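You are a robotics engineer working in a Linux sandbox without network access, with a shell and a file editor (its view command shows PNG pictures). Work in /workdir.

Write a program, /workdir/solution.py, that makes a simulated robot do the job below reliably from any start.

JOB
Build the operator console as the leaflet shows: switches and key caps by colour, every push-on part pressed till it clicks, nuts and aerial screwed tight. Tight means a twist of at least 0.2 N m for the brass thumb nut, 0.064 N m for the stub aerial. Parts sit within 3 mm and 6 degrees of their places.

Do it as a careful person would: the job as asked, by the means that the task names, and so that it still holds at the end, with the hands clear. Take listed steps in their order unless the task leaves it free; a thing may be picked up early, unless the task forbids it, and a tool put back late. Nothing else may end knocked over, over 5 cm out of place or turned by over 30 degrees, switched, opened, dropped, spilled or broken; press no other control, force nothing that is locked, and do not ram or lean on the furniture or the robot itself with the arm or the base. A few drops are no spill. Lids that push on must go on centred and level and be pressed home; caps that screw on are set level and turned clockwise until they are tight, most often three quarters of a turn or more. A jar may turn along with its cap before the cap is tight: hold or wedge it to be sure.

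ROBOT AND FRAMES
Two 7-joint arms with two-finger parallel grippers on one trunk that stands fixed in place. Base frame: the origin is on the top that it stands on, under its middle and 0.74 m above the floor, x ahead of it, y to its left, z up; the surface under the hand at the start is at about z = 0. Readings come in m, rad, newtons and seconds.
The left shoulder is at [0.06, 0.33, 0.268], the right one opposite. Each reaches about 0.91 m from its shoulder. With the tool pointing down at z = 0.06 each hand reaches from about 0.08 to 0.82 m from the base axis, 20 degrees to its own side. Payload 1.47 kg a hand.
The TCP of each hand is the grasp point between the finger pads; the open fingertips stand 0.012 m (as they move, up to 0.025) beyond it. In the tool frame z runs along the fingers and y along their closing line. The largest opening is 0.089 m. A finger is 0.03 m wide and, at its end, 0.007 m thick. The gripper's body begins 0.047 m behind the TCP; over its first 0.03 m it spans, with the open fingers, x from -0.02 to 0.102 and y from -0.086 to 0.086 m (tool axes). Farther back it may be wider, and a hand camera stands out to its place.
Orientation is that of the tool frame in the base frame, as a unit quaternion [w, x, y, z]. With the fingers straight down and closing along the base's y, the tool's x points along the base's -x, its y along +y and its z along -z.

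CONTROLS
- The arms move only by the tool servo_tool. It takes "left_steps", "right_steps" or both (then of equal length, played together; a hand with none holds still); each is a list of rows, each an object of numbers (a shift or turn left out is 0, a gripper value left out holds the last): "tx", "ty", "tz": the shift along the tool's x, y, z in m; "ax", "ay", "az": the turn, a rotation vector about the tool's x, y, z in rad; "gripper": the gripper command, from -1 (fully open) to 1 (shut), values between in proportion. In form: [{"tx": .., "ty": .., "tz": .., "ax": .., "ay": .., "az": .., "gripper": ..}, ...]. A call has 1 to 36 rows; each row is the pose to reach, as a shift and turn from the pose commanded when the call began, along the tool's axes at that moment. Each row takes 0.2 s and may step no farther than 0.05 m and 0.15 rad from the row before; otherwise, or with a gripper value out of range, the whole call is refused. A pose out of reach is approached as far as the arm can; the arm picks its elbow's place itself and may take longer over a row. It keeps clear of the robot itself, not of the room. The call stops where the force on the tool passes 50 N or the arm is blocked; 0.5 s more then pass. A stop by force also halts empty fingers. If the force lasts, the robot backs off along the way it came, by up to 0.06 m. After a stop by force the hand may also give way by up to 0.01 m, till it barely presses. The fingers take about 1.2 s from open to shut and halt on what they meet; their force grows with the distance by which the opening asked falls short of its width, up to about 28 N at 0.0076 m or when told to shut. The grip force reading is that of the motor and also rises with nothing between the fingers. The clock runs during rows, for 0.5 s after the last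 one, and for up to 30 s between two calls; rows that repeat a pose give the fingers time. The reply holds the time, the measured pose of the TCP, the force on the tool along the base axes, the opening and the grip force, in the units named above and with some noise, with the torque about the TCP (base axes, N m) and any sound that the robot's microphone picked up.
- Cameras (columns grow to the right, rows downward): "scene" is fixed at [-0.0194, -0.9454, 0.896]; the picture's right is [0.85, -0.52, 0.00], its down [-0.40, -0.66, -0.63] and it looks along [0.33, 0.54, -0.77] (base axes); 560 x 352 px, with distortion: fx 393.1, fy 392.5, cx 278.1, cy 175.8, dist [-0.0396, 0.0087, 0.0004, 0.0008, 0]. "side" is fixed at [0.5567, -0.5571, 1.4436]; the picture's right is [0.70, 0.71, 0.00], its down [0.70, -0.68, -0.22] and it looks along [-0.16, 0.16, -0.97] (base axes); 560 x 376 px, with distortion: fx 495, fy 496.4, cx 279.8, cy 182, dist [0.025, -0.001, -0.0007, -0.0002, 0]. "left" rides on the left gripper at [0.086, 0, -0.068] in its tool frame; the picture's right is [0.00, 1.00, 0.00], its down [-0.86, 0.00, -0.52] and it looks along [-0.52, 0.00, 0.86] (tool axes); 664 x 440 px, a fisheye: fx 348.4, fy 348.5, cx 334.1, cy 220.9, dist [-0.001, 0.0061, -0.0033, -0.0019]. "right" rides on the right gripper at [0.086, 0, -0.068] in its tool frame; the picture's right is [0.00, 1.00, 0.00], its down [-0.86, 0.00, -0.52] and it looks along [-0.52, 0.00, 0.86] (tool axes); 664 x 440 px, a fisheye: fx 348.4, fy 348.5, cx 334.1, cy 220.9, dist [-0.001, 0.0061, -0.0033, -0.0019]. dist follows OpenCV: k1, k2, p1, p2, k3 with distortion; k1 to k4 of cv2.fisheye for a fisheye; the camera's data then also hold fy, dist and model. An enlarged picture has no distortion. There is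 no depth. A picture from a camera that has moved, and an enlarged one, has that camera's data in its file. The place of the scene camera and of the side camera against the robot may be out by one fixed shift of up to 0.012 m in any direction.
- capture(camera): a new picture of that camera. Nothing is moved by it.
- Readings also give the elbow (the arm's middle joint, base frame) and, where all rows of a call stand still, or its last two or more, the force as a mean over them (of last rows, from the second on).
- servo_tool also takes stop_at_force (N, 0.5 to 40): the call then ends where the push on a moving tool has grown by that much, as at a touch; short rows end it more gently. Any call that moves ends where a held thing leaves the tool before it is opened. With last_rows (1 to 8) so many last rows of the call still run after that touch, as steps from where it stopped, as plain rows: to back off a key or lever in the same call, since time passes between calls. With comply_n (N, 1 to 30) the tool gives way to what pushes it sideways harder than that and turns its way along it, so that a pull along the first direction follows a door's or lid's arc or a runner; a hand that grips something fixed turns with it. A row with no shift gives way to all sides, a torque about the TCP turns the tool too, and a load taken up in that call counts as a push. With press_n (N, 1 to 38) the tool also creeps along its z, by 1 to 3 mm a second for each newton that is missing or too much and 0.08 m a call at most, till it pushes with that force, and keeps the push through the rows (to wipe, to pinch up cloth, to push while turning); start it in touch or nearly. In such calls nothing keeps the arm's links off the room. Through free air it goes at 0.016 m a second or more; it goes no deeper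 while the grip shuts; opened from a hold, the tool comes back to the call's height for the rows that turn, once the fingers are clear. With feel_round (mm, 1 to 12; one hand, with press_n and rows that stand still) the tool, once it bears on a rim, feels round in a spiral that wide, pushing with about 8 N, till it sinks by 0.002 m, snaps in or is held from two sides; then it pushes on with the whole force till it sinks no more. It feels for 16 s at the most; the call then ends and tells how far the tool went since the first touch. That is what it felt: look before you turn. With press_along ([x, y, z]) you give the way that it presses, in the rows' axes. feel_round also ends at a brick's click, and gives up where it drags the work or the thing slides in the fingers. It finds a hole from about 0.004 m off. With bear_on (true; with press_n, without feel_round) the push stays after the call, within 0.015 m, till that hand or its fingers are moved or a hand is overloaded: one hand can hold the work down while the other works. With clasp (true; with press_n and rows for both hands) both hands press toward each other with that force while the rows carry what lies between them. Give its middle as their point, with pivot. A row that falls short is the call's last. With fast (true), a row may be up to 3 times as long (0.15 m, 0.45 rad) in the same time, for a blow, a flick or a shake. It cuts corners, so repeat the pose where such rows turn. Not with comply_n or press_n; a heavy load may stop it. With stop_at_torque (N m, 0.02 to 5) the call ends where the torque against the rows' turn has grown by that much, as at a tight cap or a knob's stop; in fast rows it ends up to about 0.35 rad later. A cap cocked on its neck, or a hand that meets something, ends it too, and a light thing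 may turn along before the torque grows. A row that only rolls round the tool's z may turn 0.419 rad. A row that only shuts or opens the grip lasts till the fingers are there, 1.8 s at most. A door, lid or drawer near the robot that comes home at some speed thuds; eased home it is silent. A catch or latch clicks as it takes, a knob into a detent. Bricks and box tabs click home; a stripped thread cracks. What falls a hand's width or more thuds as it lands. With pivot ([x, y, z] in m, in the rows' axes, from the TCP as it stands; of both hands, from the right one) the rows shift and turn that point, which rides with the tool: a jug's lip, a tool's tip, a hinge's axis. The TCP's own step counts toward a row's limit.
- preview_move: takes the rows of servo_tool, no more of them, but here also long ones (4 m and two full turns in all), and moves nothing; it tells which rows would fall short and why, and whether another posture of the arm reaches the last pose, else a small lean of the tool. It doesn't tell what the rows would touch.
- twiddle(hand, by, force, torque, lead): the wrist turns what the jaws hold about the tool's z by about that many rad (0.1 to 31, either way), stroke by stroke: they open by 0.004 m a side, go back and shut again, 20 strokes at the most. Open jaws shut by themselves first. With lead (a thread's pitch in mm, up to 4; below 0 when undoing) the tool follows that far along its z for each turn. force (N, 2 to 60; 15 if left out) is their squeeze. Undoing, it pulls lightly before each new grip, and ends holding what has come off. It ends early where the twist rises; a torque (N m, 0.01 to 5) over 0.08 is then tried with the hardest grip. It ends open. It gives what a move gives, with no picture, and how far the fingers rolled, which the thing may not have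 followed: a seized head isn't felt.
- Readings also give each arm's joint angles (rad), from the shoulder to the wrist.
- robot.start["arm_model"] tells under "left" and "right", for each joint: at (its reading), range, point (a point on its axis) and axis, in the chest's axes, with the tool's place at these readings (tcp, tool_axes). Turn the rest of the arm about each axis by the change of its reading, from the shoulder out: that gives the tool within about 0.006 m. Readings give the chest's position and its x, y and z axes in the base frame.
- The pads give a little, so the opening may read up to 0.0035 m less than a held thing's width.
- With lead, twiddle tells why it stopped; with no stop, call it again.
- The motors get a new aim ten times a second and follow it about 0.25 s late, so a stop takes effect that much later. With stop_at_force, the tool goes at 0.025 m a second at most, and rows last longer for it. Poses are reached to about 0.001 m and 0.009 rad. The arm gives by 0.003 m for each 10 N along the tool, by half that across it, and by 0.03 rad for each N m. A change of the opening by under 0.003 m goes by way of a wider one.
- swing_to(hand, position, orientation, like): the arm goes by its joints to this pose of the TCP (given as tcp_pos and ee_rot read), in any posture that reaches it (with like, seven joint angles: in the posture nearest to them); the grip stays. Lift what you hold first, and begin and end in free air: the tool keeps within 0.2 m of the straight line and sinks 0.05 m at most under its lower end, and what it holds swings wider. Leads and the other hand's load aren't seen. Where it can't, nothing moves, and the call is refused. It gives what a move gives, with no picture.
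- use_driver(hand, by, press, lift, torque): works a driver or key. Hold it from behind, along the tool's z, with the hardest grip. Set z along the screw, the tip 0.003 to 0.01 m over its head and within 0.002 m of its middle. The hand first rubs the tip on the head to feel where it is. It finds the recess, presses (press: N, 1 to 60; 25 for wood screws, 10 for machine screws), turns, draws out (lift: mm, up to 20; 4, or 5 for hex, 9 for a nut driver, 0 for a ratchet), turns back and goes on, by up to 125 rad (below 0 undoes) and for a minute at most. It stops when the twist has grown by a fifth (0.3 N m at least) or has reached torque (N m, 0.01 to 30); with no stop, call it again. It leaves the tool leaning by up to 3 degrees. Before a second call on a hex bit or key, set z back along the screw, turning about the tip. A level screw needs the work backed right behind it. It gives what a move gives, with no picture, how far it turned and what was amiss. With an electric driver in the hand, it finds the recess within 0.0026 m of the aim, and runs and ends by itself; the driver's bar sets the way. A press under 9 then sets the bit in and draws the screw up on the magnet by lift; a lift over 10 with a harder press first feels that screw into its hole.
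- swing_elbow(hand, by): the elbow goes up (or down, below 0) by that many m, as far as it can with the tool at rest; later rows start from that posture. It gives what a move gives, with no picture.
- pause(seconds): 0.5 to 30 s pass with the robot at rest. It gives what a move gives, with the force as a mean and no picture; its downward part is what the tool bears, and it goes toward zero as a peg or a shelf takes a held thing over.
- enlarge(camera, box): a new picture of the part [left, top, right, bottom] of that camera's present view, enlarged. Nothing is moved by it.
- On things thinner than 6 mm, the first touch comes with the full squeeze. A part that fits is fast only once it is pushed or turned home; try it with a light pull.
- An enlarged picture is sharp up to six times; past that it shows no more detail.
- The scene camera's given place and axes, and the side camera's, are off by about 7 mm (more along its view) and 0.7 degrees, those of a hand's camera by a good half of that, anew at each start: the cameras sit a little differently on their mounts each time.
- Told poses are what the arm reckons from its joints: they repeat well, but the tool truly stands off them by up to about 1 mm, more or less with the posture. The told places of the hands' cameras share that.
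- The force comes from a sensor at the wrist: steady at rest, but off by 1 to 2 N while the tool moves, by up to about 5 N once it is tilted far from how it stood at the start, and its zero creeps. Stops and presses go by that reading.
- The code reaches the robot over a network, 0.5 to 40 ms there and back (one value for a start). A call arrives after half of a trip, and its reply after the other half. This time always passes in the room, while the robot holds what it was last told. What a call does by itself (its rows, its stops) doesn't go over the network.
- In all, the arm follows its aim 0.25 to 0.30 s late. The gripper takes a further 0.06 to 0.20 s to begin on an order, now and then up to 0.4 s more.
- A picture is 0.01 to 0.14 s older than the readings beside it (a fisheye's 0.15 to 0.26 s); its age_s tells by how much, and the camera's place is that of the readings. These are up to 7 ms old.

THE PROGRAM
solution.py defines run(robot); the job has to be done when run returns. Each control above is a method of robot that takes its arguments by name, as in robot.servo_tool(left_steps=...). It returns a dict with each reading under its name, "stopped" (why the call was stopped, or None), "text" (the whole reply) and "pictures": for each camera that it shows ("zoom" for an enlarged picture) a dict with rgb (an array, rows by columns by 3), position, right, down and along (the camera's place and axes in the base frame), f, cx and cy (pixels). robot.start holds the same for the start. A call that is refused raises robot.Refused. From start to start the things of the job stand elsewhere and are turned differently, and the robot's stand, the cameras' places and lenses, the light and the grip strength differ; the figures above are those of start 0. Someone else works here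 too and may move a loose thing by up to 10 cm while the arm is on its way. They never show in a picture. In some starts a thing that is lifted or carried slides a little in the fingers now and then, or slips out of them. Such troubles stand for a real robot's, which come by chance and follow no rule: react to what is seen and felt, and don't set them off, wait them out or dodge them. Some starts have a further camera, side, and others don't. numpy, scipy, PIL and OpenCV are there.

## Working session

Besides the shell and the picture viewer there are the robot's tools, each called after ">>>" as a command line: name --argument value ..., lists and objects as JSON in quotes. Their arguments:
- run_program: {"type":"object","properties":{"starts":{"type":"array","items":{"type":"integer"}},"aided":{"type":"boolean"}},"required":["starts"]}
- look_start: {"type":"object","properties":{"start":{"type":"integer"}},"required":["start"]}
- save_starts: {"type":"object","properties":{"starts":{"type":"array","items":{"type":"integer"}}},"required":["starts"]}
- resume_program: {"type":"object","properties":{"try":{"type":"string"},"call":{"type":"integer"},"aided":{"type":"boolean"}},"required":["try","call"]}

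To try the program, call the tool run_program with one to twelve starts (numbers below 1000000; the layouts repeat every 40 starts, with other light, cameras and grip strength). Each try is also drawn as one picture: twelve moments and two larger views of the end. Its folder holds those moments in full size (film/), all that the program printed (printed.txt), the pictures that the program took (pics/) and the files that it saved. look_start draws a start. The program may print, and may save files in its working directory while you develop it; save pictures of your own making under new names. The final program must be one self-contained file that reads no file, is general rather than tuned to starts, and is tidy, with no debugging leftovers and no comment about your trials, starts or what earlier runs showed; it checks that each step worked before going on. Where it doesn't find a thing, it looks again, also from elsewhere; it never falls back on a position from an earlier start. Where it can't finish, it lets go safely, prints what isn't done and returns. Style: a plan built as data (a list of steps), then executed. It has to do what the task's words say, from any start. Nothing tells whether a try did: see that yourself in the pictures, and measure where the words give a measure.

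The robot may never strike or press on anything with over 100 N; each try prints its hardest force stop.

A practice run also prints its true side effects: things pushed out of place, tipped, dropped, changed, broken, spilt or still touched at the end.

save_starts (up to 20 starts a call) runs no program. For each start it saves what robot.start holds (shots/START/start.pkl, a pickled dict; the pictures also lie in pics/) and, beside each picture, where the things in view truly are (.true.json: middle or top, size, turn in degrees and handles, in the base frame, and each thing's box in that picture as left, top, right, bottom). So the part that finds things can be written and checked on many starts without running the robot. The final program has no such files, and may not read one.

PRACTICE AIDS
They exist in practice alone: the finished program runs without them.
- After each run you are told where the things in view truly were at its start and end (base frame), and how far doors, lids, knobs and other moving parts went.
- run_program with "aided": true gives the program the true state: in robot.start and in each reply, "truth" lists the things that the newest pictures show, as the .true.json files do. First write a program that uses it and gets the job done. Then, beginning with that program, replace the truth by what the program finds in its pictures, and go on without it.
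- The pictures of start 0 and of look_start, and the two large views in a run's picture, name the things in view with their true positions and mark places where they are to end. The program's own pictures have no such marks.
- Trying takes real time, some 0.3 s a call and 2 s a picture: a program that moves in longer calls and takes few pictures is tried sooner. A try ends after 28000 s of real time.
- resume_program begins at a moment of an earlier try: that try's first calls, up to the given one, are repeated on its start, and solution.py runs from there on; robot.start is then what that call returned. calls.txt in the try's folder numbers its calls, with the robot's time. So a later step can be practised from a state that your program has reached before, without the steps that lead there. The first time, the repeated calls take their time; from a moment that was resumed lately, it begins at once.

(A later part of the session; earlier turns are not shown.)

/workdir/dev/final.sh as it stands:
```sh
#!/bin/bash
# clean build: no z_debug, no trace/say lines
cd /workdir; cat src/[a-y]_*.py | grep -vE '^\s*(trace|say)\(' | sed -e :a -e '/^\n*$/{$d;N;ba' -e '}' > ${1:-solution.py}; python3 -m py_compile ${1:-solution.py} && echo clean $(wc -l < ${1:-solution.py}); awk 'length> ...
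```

View /workdir/runs/035_start202/film.png

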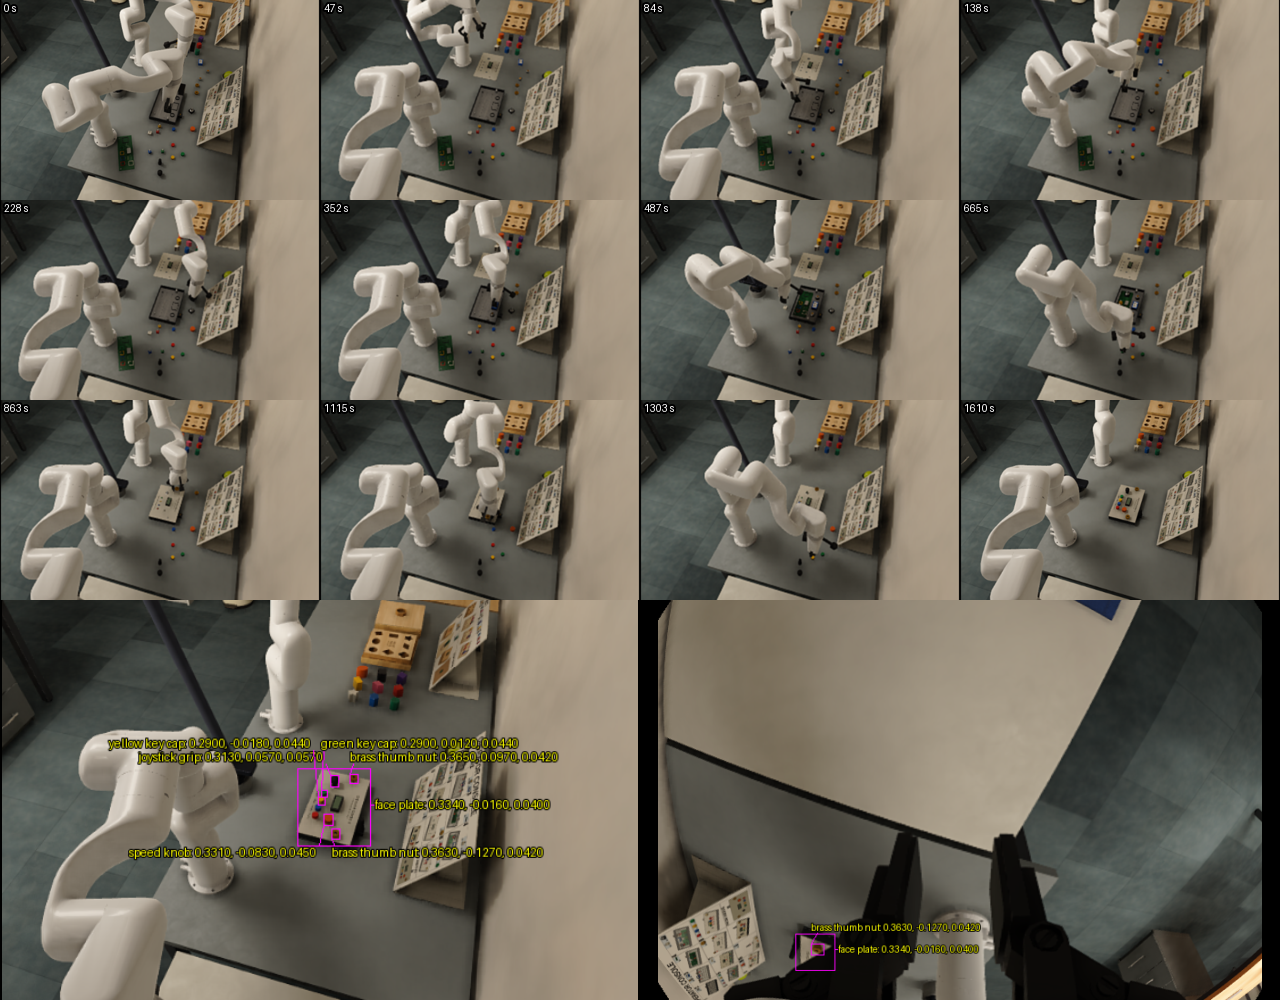

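```bash
cd /workdir; dev/final.sh tmp/final.py; sed -n 1,620p tmp/final.py | cut -c1-130 | head -c 29000
```

```text
clean 1858
"""Builds the operator console.

The hand cameras survey the bench, and every part is recognised and measured by matching a
simple solid model of it to the pictures. PLAN lists the leaflet's steps; each is carried out
by the hand that reaches best, and is checked by sight, touch and sound before the next one.
Lengths are in metres, except in the tables of shapes and steps, which are in millimetres.
"""
import re
from contextlib import suppress
from copy import copy
from dataclasses import dataclass
from itertools import compress, islice

import cv2
import numpy as np
from numpy.linalg import inv, norm
from scipy.spatial.transform import Rotation

MM = 0.001
QUARTER = np.pi / 2


# ------------------------------------------------------------------------------ geometry

def wrap(angle):
    return (angle + np.pi) % (2 * np.pi) - np.pi


def nudge(step):
    """The transform of a shift and a rotation vector."""
    out = np.eye(4)
    out[:3, 3] = step[:3]
    out[:3, :3] = Rotation.from_rotvec(step[3:]).as_matrix()
    return out


def step_of(transform):
    return np.r_[transform[:3, 3], Rotation.from_matrix(transform[:3, :3]).as_rotvec()]


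def pose(x, y, z=0.0, yaw=0.0):
    return nudge(np.array([x, y, z, 0, 0, yaw]))


def yaw_of(transform):
    return np.arctan2(transform[1, 0], transform[0, 0])


def apply(transform, points):
    return np.asarray(points) @ transform[:3, :3].T + transform[:3, 3]


class Solid:
    """An upright box (size is a pair) or cylinder (size is a diameter), given in mm.

    It may be bored through, taper to another size at its top, and lean along y.
    """

    def __init__(self, colour, heights, size, at=(0, 0), bore=None, top=None, lean=0):
        self.colour = colour
        self.round = np.ndim(size) == 0
        self.low = np.array([*at, heights[0]]) * MM
        self.high = np.array([at[0], at[1] + lean, heights[1]]) * MM
        walls = [(size, size if top is None else top)] + ([] if bore is None else [(bore, bore)])
        self.walls = [np.array([np.ones(2) * end for end in wall]) * MM / 2 for wall in walls]
        self.faces = [self.planes(wall) for wall in self.walls]
        self.bounds = self.planes([self.walls[0].max(0)] * 2)
        self.frame, self.top = np.eye(4), self.high[2]

    def turned(self, frame):
        """A copy of the solid in another attitude."""
        other = copy(self)
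        other.bounds, *other.faces = (
            (normals @ frame[:3, :3].T, offsets - normals @ inv(frame)[:3, 3])
            for normals, offsets in [self.bounds, *self.faces])
        other.frame = frame
        other.top = other.outline(np.zeros(3), MM)[0][:, 2].max()
        return other

    def planes(self, wall):
        sides = 20 if self.round else 4
        angle = np.arange(sides) * 2 * np.pi / sides
        out = np.c_[np.cos(angle), np.sin(angle)]
        low, high = (out @ end[:2] + (half[0] if self.round else np.abs(out) @ half)
                     for end, half in zip((self.low, self.high), wall))
        slope = (low - high) / (self.high[2] - self.low[2])
        normals = np.vstack([[0, 0, 1], [0, 0, -1], np.c_[out, slope]])
        offsets = np.r_[self.high[2], -self.low[2], low + slope * self.low[2]]
        length = norm(normals, axis=1)
        return normals / length[:, None], offsets / length

    def depth(self, eye, rays):
        """How far along each ray the solid begins; infinite where the ray misses it."""
        spans = []
        for normals, offsets in self.faces:
            rate = normals @ rays.T + 1e-15
            cut = (offsets - normals @ eye)[:, None] / rate
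            spans.append((np.where(rate < 0, cut, -np.inf).max(0),
                          np.where(rate > 0, cut, np.inf).min(0)))
        enter, leave = spans[0]
        for into, out in spans[1:]:
            enter = np.where((into <= enter + 1e-9) & (out > enter), out + 1e-9, enter)
        return np.where((enter < leave) & (enter > 0), enter, np.inf)

    def shades(self, points):
        """The colours of points on the solid, which are lighter where it faces up."""
        normals, offsets = self.faces[0]
        upward = (normals[:, 2:] * (normals @ points.T - offsets[:, None] > -1e-6)).max(0)
        dim = 0.4 if self.colour in ('steel', 'brass') else 0.55
        return np.outer(dim + (1 - dim) * upward ** 3, COLOURS[self.colour])

    def distance(self, points):
        """At least how far each point is from the solid; below zero inside it."""
        bounds, outer, *bore = (normals @ points.T - offsets[:, None]
                                for normals, offsets in [self.bounds, *self.faces])
        return np.max([bounds.max(0), outer.max(0), *(-wall[2:].max(0) for wall in bore)], 0)

    def outline(self, eye, gap):
        """Points along the edges and silhouette lines, with the lines' directions."""
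        points, directions, lines = [], [], []
        for low, high in self.walls:
            if self.round:
                count = int(np.clip(2 * np.pi * low[0] / gap, 16, 60))
                angle = np.arange(count) * 2 * np.pi / count
                out = np.c_[np.cos(angle), np.sin(angle), 0 * angle]
                points += [self.low + out * low[0], self.high + out * high[0]]
                directions += [np.cross([0, 0, 1], out)] * 2
                to_eye = apply(inv(self.frame), eye) - self.low
                radius = low[0] + (high[0] - low[0]) * to_eye[2] / (self.high[2] - self.low[2])
                if norm(to_eye[:2]) > abs(radius):
                    spread = np.arccos(radius / norm(to_eye[:2]))
                    for turn in np.arctan2(to_eye[1], to_eye[0]) + np.array([spread, -spread]):
                        out = np.array([np.cos(turn), np.sin(turn), 0])
                        lines.append((self.low + out * low[0], self.high + out * high[0]))
            else:
                signs = np.array([[1, 1, 0], [-1, 1, 0], [-1, -1, 0], [1, -1, 0]])
                foot, head = self.low + signs * [*low, 0], self.high + signs * [*high, 0]
                for i in range(4):
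                    lines += [(foot[i], foot[i - 1]), (head[i], head[i - 1]), (foot[i], head[i])]
        for start, end in lines:
            length = norm(end - start)
            count = int(min(length / gap, 40))
            if count > 1:
                points.append(np.linspace(start, end, count + 2)[1:-1])
                directions.append(np.tile((end - start) / length, (count, 1)))
        return apply(self.frame, np.vstack(points)), np.vstack(directions) @ self.frame[:3, :3].T


def cast(scene, eye, rays):
    """The depth and the colour that each ray meets in a scene, a list of (solids, pose)."""
    nearest, colours = np.full(len(rays), np.inf), np.ones((len(rays), 3))
    for solids, place in scene:
        start, ways = apply(inv(place), eye), rays @ place[:3, :3]
        for solid in solids:
            depth = solid.depth(start, ways)
            hit = depth < nearest
            if hit.any():
                nearest[hit] = depth[hit]
                colours[hit] = solid.shades(start + ways[hit] * depth[hit, None])
    return nearest, colours


# ------------------------------------------------------------------------------ the kit

# Colours as multiples of the bench's grey.
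COLOURS = dict(
    black=(.25, .23, .23), grey=(1, .96, .96), steel=(1.2, 1.12, 1.08), white=(1.85, 1.8, 1.7),
    cream=(1.55, 1.43, 1.3), pcb=(.38, .68, .44), lcd=(.8, .9, .7), shade=(.75, .75, .75),
    red=(1.4, .25, .2), blue=(.25, .58, 1.25), yellow=(1.7, 1.25, .12), green=(.22, .9, .44),
    orange=(1.7, .69, .2), brass=(1.22, .78, .14), felt=(1.5, 1.55, .15))
KEYS = dict(red=64, blue=34, yellow=4, green=-26)


def mark(colour, height, size, at=(0, 0)):
    return Solid(colour, (height - .01, height + .02), size, at)


def chamfered(colour, heights, size, at=(0, 0), chamfer=1):
    low, high = heights
    return [Solid(colour, (low, high - chamfer), size, at),
            Solid(colour, (high - chamfer, high), size, at, top=size - 2 * chamfer)]


@dataclass
class Kind:
    solids: list
    turns: int = 0          # yaws in which it looks the same; 0 if it is round
    widths: tuple = ()      # between jaws that close along its y and, if they may, its x
    tips: float = 0         # height of the fingertips over its foot
    hold: tuple = (0, 0)    # where the jaws take it
    large: bool = False
    tipped: str = ''        # what a toppled part becomes when it is tipped over towards its x

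    def __post_init__(self):
        self.widths, self.tips = np.array(self.widths, ndmin=1) * MM, self.tips * MM
        self.hold = np.array([*self.hold, 0]) * MM
        self.points = np.vstack([solid.outline(np.zeros(3), MM)[0] for solid in self.solids])
        self.size = np.ptp(self.points, axis=0)

    def toppled(self, quarters, tipped):
        """The kind as it lies when it has fallen backwards by so many quarter turns."""
        frame = nudge(np.array([0, 0, 0, 0, -quarters * QUARTER, 0]))
        points = apply(frame, self.points)
        size = np.ptp(points, axis=0)
        frame[:3, 3] = -points.min(0) - size * [0.5, 0.5, 0]
        return Kind([solid.turned(frame) for solid in self.solids], self.turns if quarters == 2 else 1,
                    size[1::-1] / MM, size[2] / MM / 2 - 3, tipped=tipped)


KINDS = {
    'shell': Kind([
        Solid('black', (3, 30.7), (259.8, 159.8), bore=(252.3, 152.3)),
        Solid('grey', (3, 8.6), (252.3, 152.3)),
        Solid('black', (8.6, 12.8), (56.5, 38.5), (0, 47), bore=(51.7, 33.7)),
        Solid('black', (3, 22), (20.8, 20.8), (60, 94)),
        *chamfered('brass', (22, 28.3), 5.8, (60, 94)),
        *(Solid('black', (8.6, 13.9), 27.1, (x, 47), bore=20.6) for x in (-68, 68)),
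        *(Solid('grey', (8.6, 30.7), 14.1, (x, 30)) for x in (-112, 112)),
        *(solid for x in (-112, 112) for solid in chamfered('grey', (30.7, 42.7), 8.4, (x, 30))),
        *(solid for x in (-89, 89) for solid in chamfered('grey', (8.6, 21), 6, (x, -56)))],
        1, large=True),
    'board': Kind([
        Solid('pcb', (0, 3), (199.7, 79.6)),
        Solid('steel', (3, 16.3), (31.9, 19.8), (0, 19)),
        Solid('black', (3, 6.6), (34.1, 34.1), (-72, 4), bore=(29.2, 29.2)),
        Solid('cream', (3, 6.6), (25.2, 25.2), (68, 24), bore=(20.4, 20.4)),
        *(Solid(colour, (3, 6.6), (21.1, 21.1), (x, -18), bore=(16.3, 16.3))
          for colour, x in KEYS.items())], 1, (20, 32), 6, (0, 19), True),
    'plate': Kind([
        Solid('cream', (0, 3), (260, 160)),
        Solid('black', (3, 17.4), (56.6, 27.2), (0, 6)),
        mark('lcd', 17.4, (48.2, 18.2), (0, 6)),
        mark('shade', 3, 22.1, (-72, -22)),
        mark('shade', 3, 14.1, (68, -2)),
        *(mark('shade', 3, 10.1, (x, 30)) for x in (-112, 112)),
        *(mark('shade', 3, 13.1, (x, -44)) for x in KEYS.values())], 1, (28, 57), 6, (0, 6), True),
    'leaflet': Kind([Solid('white', (0, 258), (422, 194), top=(422, 44), lean=75)], 1, large=True),
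    'ball': Kind([Solid('shade', (0, 25), 70, top=92), Solid('felt', (25, 58), 66, top=56),
                  Solid('felt', (58, 74), 56, top=20)], large=True),
    'clutter': Kind([Solid('shade', (0, 40), 36)]),
    'motor': Kind([*chamfered('steel', (0, 18.6), 19.8, chamfer=0.85), Solid('brass', (18.6, 21.1), 12)],
                  0, 20, 7),
    'battery': Kind([Solid('blue', (0, 19.3), (31.2, 49.6)), mark('white', 19.3, (22.2, 40.1))],
                    2, (50, 32), 6.5),
    'encoder': Kind([Solid('cream', (0, 15.5), (19, 19)), *chamfered('steel', (15.5, 32.9), 6)],
                    4, (19, 19), 6),
    'joystick': Kind([Solid('black', (0, 15.6), (27.7, 27.7)), Solid('steel', (15.6, 16.9), 22.2, top=7.9),
                      *chamfered('steel', (16.9, 35.7), 7.9)], 4, (28, 28), 6),
    'nut': Kind([Solid('brass', (0, 5), 18), Solid('brass', (5, 16.1), 25), mark('black', 16.1, 8.7)],
                0, 25.6, 5),
    'knob': Kind(chamfered('orange', (0, 16.3), 28, chamfer=0.85), 0, 28, 4),
    'grip': Kind([Solid('black', (0, 14), 17.8), Solid('black', (14, 16.3), 17.8, top=25),
                  Solid('black', (16.3, 30.8), 25), Solid('black', (30.8, 35.1), 25, top=21.1)], 0, 25, 16),
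    'aerial': Kind([Solid('black', (0, 17), 18.5), Solid('black', (17, 45), 15.8, top=14.2),
                    Solid('black', (45, 49.4), 14.2, top=11)], 0, 18, 18),
    **{f'{colour} switch': Kind([Solid(colour, (0, 15.4), (14.9, 14.9)), *chamfered('white', (15.4, 30.8), 6)],
                                4, (15, 15), 6) for colour in KEYS},
    **{f'{colour} cap': Kind([Solid(colour, (0, 10.8), 20), Solid(colour, (10.8, 13), 20, top=18.2)],
                             0, 20, 3) for colour in KEYS},
}
SMALL_PARTS = [name for name, kind in KINDS.items() if kind.tips and not kind.large]
KINDS.update({f'lying {name}': KINDS[name].toppled(1, name) for name in SMALL_PARTS})
KINDS.update({f'upturned {name}': KINDS[name].toppled(2, f'lying {name}') for name in SMALL_PARTS
              if 2 * KINDS[name].solids[-1].walls[0][1, 0] > 0.3 * KINDS[name].size[2]})


def attitudes(part):
    """The names of the ways in which the part can come to rest."""
    return [name for name in (part, f'lying {part}', f'upturned {part}') if name in KINDS]


@dataclass(eq=False)
class Thing:
    name: str
    place: np.ndarray
    score: float = 1.0
    stray: bool = False     # it has fallen or was tipped, so it may be any way up

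    @property
    def kind(self):
        return KINDS[self.name]

    @property
    def part(self):
        """Its name, whichever way up it is."""
        return self.name.split(maxsplit=1)[1] if self.kind.tipped else self.name

    @property
    def body(self):
        return self.kind.solids, self.place

    @property
    def middle(self):
        return self.place[:3, 3]


# ------------------------------------------------------------------------------ vision

def level(shift, turn):
    """How far the pose of a thing that stands level may be off: x, y, z and three turns."""
    return [shift, shift, 1e-5, 1e-5, 1e-5, turn]


ON_BENCH = level(0.01, 0.15)
ASKEW = [0.01, 0.01, 0.02, 0.15, 0.15, 0.15]


def fingertip_reach(opening):
    """How far the fingertips stand beyond the TCP; the fingers swing on 55 mm links."""
    return np.sqrt(0.055 ** 2 - ((opening - 0.018) / 2) ** 2) - 0.030


def finger_solids(opening):
    """The fingers and their links, as far as they hide things from the hand's camera."""
    tip, half = fingertip_reach(opening) / MM, opening / MM / 2
    return [Solid('black', (tip - back, tip - front), size, (0, side * (half + size[1] / 2 + lean)), lean=-side * lean)
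            for front, back, size, lean in ((0, 14, (31, 7.5), 0), (14, 45, (31, 16), 0), (40, 80, (12, 23), 22))
            for side in (1, -1)]


class View:
    """An enlarged picture of a hand camera, with the camera's place corrected by its mount."""

    def __init__(self, picture, tool, opening, lens):
        self.image = cv2.GaussianBlur(picture['rgb'].astype(np.float32), (0, 0), 0.8)
        self.focal, self.centre = picture['f'], np.array([picture['cx'], picture['cy']])
        self.lens, self.tool = lens, tool
        self.fingers = finger_solids(opening), tool

    @property
    def camera(self):
        return self.tool @ self.lens.mount

    @property
    def eye(self):
        return self.camera[:3, 3]

    def detached(self):
        """A copy whose mount can be corrected for this picture alone."""
        other = copy(self)
        other.lens = copy(self.lens)
        return other

    def pixels(self, points):
        local = apply(inv(self.camera), points)
        return local[..., :2] / np.maximum(local[..., 2:], 1e-3) * self.focal + self.centre

    def rays(self, pixels):
        return np.c_[(pixels - self.centre) / self.focal, np.ones(len(pixels))] @ self.camera[:3, :3].T

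    def colours(self, pixels):
        pixels = pixels.astype(np.float32)
        return cv2.remap(self.image, pixels[..., 0], pixels[..., 1], cv2.INTER_LINEAR,
                         borderMode=cv2.BORDER_REPLICATE) / self.lens.grey

    def frames(self, pixels, border=5):
        return ((pixels > border) & (pixels < np.array(self.image.shape[1::-1]) - border)).all(1)

    def sees(self, points, screens=(), border=5):
        """Which of the points lie in the picture, hidden by neither fingers nor screens."""
        inside = self.frames(self.pixels(points), border)
        inside[inside] = cast([self.fingers, *screens], self.eye, points[inside] - self.eye)[0] > 1
        return inside


class Lens:
    """What is known of a hand camera: its place on the tool and how it sees the bench's grey."""
    TILT = np.radians(31.15)
    NOMINAL = np.array([[0, -np.cos(TILT), -np.sin(TILT), 0.0866], [1, 0, 0, 0],
                        [0, -np.sin(TILT), np.cos(TILT), -0.0684], [0, 0, 0, 1]])
    PLAY = [0.005] * 3 + [0.008] * 3        # how far the true mount may be off the nominal one

    def __init__(self):
        self.mount, self.play = self.NOMINAL, self.PLAY
        self.grey = np.full(3, 100.0)


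def features(colours):
    """Lightness and two hue channels; a change of light mostly just shifts the first."""
    red, green, blue = np.moveaxis(np.asarray(colours), -1, 0)
    total = red + green + blue + 0.4
    return np.stack([np.log(total), 3 * (red - green) / total, 3 * (green - blue) / total],
                    -1).astype(np.float32)


def grid(middle, half, pitch, height=0.0):
    """A level square of points about a middle."""
    offsets = np.arange(-round(half / pitch), round(half / pitch) + 1) * pitch
    x, y = np.meshgrid(middle[0] + offsets, middle[1] + offsets, indexing='ij')
    return np.stack([x, y, 0 * x + height], -1)


def render(scene, eye, points, rim):
    """The features that a scene shows on a grid of points, and a mask that ends a rim past it."""
    rays, pitch = points.reshape(-1, 3) - eye, norm(points[0, 1] - points[0, 0])
    depth, colours = cast(scene, eye, rays)
    heights = np.maximum(eye[2] + rays[:, 2] * depth, 0).reshape(points.shape[:2])
    sunk = np.maximum(cv2.GaussianBlur(heights, (0, 0), 0.005 / pitch) - heights, 0)
    shadow = 1 - 0.45 * np.tanh(sunk / 0.004)
    picture = cv2.GaussianBlur(colours.reshape(points.shape) * shadow[..., None], (0, 0), 0.7)
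    away = cv2.distanceTransform((heights == 0).astype(np.uint8), cv2.DIST_L2, 3) * pitch
    return features(picture), (away <= rim).astype(np.float32)


def likeness(seen, pattern, mask):
    """How well the pattern agrees with what is seen, for each shift: 1 is perfect."""
    def gather(image, kernel):
        return cv2.matchTemplate(image, kernel, cv2.TM_CCORR)

    count, weight = mask.sum(), mask[..., None]
    pattern = (pattern - (pattern * weight).sum((0, 1)) / count) * weight
    spread = gather((seen ** 2).sum(-1), mask)
    spread -= sum(gather(channel, mask) ** 2 for channel in cv2.split(seen)) / count
    return 2 * gather(seen, pattern) / (spread + (pattern ** 2).sum())


def resemblance(view, spot, name, slack=0.0):
    """The pose near a spot in which a small part best explains the picture."""
    kind, pitch, height = KINDS[name], 0.00125, spot[2] + 0.015
    half = kind.widths.max() / 2
    slack = round(max(slack, half + 0.005) / pitch)
    points = grid(spot, half + 0.02, pitch, height)
    wider = grid(spot, (len(points) // 2 + slack) * pitch, pitch, height)
    seen, best = features(view.colours(view.pixels(wider))), Thing(name, pose(*spot), 0)
    for yaw in np.arange(0, 2 * np.pi / kind.turns - 0.01, np.pi / 10) if kind.turns else [0]:
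        scores = likeness(seen, *render([(kind.solids, pose(*spot, yaw))], view.eye, points, 0.007))
        if scores.max() > best.score:
            shift = (np.array(np.unravel_index(scores.argmax(), scores.shape)) - slack) * pitch
            best = Thing(name, pose(*shift) @ pose(*spot, yaw), float(scores.max()))
        if scores.max() < 0.25 and kind.turns > 1:
            break
    return best


def recognise(view, spot, screens, names=SMALL_PARTS):
    """The small part whose colours and edges agree best with the picture near a spot."""
    found = sorted((resemblance(view, spot, name) for name in names), key=lambda t: -t.score)
    for rank, thing in enumerate(found):
        agreed = 0
        if rank < 3 and thing.score > max(0.27, found[0].score - 0.2):
            thing.place, agreed = align([view], [thing.body], ON_BENCH, 0.003, 0.0015, screens)
        thing.score *= agreed * (0.9 if thing.kind.tipped else 1)
    return max(found, key=lambda thing: thing.score)


def novelty(view, thing, scene):
    """How much of what the scene leaves unexplained in the picture is explained by the thing."""
    points = grid(thing.middle, 0.045, 0.00125, thing.middle[2] + 0.015)
    seen, mask = features(view.colours(view.pixels(points))), render([thing.body], view.eye, points, 0.007)[1]
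    without, along = (max(likeness(seen, render(bodies, view.eye, points, 0)[0], mask).item(), 0)
                      for bodies in ([view.fingers, *scene], [view.fingers, *scene, thing.body]))
    return (along - without) / (1 - without)


def striking_spots(view, middle, half):
    """Places just over the bench that are more coloured, lighter or far darker than their surroundings."""
    points = grid(middle, half, 0.002, 0.015)
    colours = view.colours(view.pixels(points))
    around = cv2.medianBlur(np.clip(colours * 100, 0, 255).astype(np.uint8), 45) / 100
    change = features(colours) - features(around)
    vivid = norm(change[..., 1:], axis=-1) + 1.5 * np.maximum(change[..., 0], 0)
    dark = 2 * np.maximum(-change[..., 0] - 0.55, 0)
    contrast = cv2.GaussianBlur(np.minimum(vivid + dark, 1), (0, 0), 3)
    return points[(contrast > 0.12) & (contrast == cv2.dilate(contrast, np.ones((13, 13))))]


def mosaic(views, middle, half, pitch, height):
    """The bench from straight above, each place taken from the view that was nearest over it."""
    points = grid(middle, half, pitch, height)
    colours, nearest = np.ones(points.shape, np.float32), np.full(points.shape[:2], np.inf)
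    for view in views:
        away = norm(points - view.eye, axis=-1)
        use = view.sees(points.reshape(-1, 3)).reshape(away.shape) & (away < nearest)
        colours[use], nearest[use] = view.colours(view.pixels(points))[use], away[use]
    return points, cv2.GaussianBlur(features(colours), (0, 0), 1.0)


def guesses(name, points, seen, yaws, allowed, stress):
    """The likeliest distinct poses of a large thing in a mosaic, with the channels stressed."""
    pitch = norm(points[0, 1] - points[0, 0])
    half = norm(KINDS[name].solids[0].walls[0][0]) + 0.025
    cells = grid((0, 0), half, pitch / 2)
    pattern, mask = render([(KINDS[name].solids, np.eye(4))], np.array([0, 0, 9.0]), cells, 0.02)
    radius, found = len(mask) // 4, []
    pattern = cv2.GaussianBlur(pattern, (0, 0), 2.5) * np.float32(stress)
    seen = np.pad(seen, [(radius, radius)] * 2 + [(0, 0)], mode='edge') * np.float32(stress)
    for yaw in yaws:
        turn = cv2.getRotationMatrix2D((len(mask) // 2,) * 2, np.degrees(yaw), 0.5)
        turn[:, 2] += radius - len(mask) // 2
        turned = (cv2.warpAffine(image, turn, (2 * radius + 1,) * 2) for image in (pattern, mask))
        scores = likeness(seen, *turned) * allowed
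        spot = points.reshape(-1, 3)[scores.argmax()]
        found.append(Thing(name, pose(*spot, yaw), float(scores.max())))
    distinct = []
    for thing in sorted(found, key=lambda thing: -thing.score):
        steps = [step_of(inv(other.place) @ thing.place) for other in distinct]
        if all(norm(step[:2]) > 0.04 or abs(step[5]) > 0.4 for step in steps):
            distinct.append(thing)
    return distinct[:4]


def leaflet_pose(views, guess):
    """The pose near the guess in which the leaflet's face has paper inside its outline and none outside."""
    up = np.array([0, 0.503, 0.864])
    rim = [([x, -0.097, 0], up) for x in np.linspace(-0.2, 0.2, 12)]
    rim += [([side * 0.211, -0.097, 0] + up * height, np.array([-side, 0, 0]))
            for side in (1, -1) for height in np.linspace(0.015, 0.15, 6)]
    probes = np.array([[point + side * depth * inward for point, inward in rim for depth in (0.003, 0.009, 0.027)]
                       for side in (1, -1)])
    papers = [cv2.morphologyEx(np.clip((view.image / view.lens.grey).mean(-1), 1.1, 1.6), cv2.MORPH_CLOSE,
                               np.ones((21, 21))) for view in views]
    for pitch, across in ((0.016, 0.016), (0.004, 0.012), (0.0015, 0.002)):
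        places = np.array([guess @ pose(x * across, y * pitch, 0, turn * 3 * pitch)
                           for x in range(-9, 10) for y in range(-6, 7) for turn in range(-4, 5)])
        points = np.einsum('pij,skj->spki', places[:, :3, :3], probes) + places[:, None, :3, 3]
        scores = np.zeros(len(places))
        for view, paper in zip(views, papers):
            pixels = view.pixels(points).reshape(-1, 2)
            shown = view.frames(pixels).reshape(points.shape[:3]).all(0)
            columns, rows = np.clip(pixels, 0, np.array(paper.shape[::-1]) - 1).astype(int).T
            scores += (np.subtract(*paper[rows, columns].reshape(points.shape[:3])) * shown).mean(1)
        guess = places[scores.argmax()]
    return guess


def expected_edges(view, bodies, others, gap):
    """Visible edge points of the bodies, with their pixels, normals and steps in colour."""
    points, directions = [], []
    for solids, place in bodies:
        for solid in solids:
            local, ways = solid.outline(apply(inv(place), view.eye), gap)
            points.append(apply(place, local))
            directions.append(ways @ place[:3, :3].T)
    points, directions = np.vstack(points), np.vstack(directions)
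    pixels, depth = view.pixels(points), apply(inv(view.camera), points)[:, 2]
    along = (view.pixels(points + 1e-4 * directions) - pixels) * (depth / view.focal / 1e-4)[:, None]
    keep = view.frames(pixels) & (norm(along, axis=1) > 0.25)
    points, pixels, depth, along = points[keep], pixels[keep], depth[keep], along[keep]
    normals = along[:, ::-1] * [-1, 1] / norm(along, axis=1)[:, None]
    aside = normals * (0.00025 * view.focal / depth)[:, None]
    sides = np.vstack([pixels - aside, pixels + aside])
    met, colours = cast([*bodies, *others, view.fingers], view.eye, view.rays(sides))
    colours[np.isinf(met)] = 0.75
    steps = np.subtract(*np.split(stress_hue(colours), 2)[::-1])
    keep = (np.abs(np.minimum(*np.split(met, 2)) - depth) < 0.004) & (norm(steps, axis=1) > 0.17)
    return points[keep], pixels[keep], normals[keep], steps[keep]


def stress_hue(colours):
    return colours - 0.6 * colours.mean(-1, keepdims=True)


def find_edges(view, pixels, normals, steps, reach):
    """How far along its normal each edge truly lies (in pixels), and whether it was seen."""
    offsets = np.arange(-np.ceil(reach) - 2, np.ceil(reach) + 3)
    lines = pixels[:, None] + offsets[:, None] * normals[:, None]
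    along = normals[:, None, ::-1] * [1.5, -1.5]
    profile = stress_hue(sum(view.colours(lines + side * along) for side in (-1, 0, 1)) / 3)
    slope = np.einsum('nkc,nc->nk', profile[:, 2:] - profile[:, :-2], steps)
    slope /= 2 * (steps ** 2).sum(1)[:, None]
    before, middle, after = slope[:, :-2], slope[:, 1:-1], slope[:, 2:]
    peaks = middle * (middle >= before) * (middle > after) * (middle > 0.04)
    best = (peaks * np.exp(-0.5 * (offsets[2:-2] / reach) ** 2)).argmax(1)
    at = np.arange(len(best)), best
    between = (before - after)[at] / np.minimum(2 * (before + after - 2 * middle)[at], -1e-9)
    return offsets[2:-2][best] + np.clip(between, -0.5, 0.5), peaks[at] > 0


def align(views, bodies, spread, reach, gap, others=(), mount_spread=None):
    """Fits the bodies, as one rigid whole, to the edges in the views.

    The spreads tell how far the first body's pose (and the camera's mount, which is then
    corrected too) may be off. Returns its pose and the share of edges that agree.
    """
    anchor, agreed = bodies[0][1], 0.0
    bodies = [(solids, inv(anchor) @ place) for solids, place in bodies]
    prior = np.r_[spread, np.full(6, 1e-7) if mount_spread is None else mount_spread] ** -2.0
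    total = np.zeros(12)
    for span in np.geomspace(reach, 0.0006, 5):
        placed, rows = [(solids, anchor @ place) for solids, place in bodies], []
        for view in views:
            points, pixels, normals, steps = expected_edges(view, placed, others, gap)
            if len(points) == 0:
                continue
            seen = apply(inv(view.camera), points)
            scale = view.focal / seen[:, 2]
            window = max(1.5, span * np.median(scale))
            offsets, found = find_edges(view, pixels, normals, steps, window)
            pull = np.c_[normals, -(normals * seen[:, :2]).sum(1) / seen[:, 2]] * scale[:, None]
            drag = pull @ view.camera[:3, :3].T @ anchor[:3, :3]
            rows.append(np.c_[drag,
```

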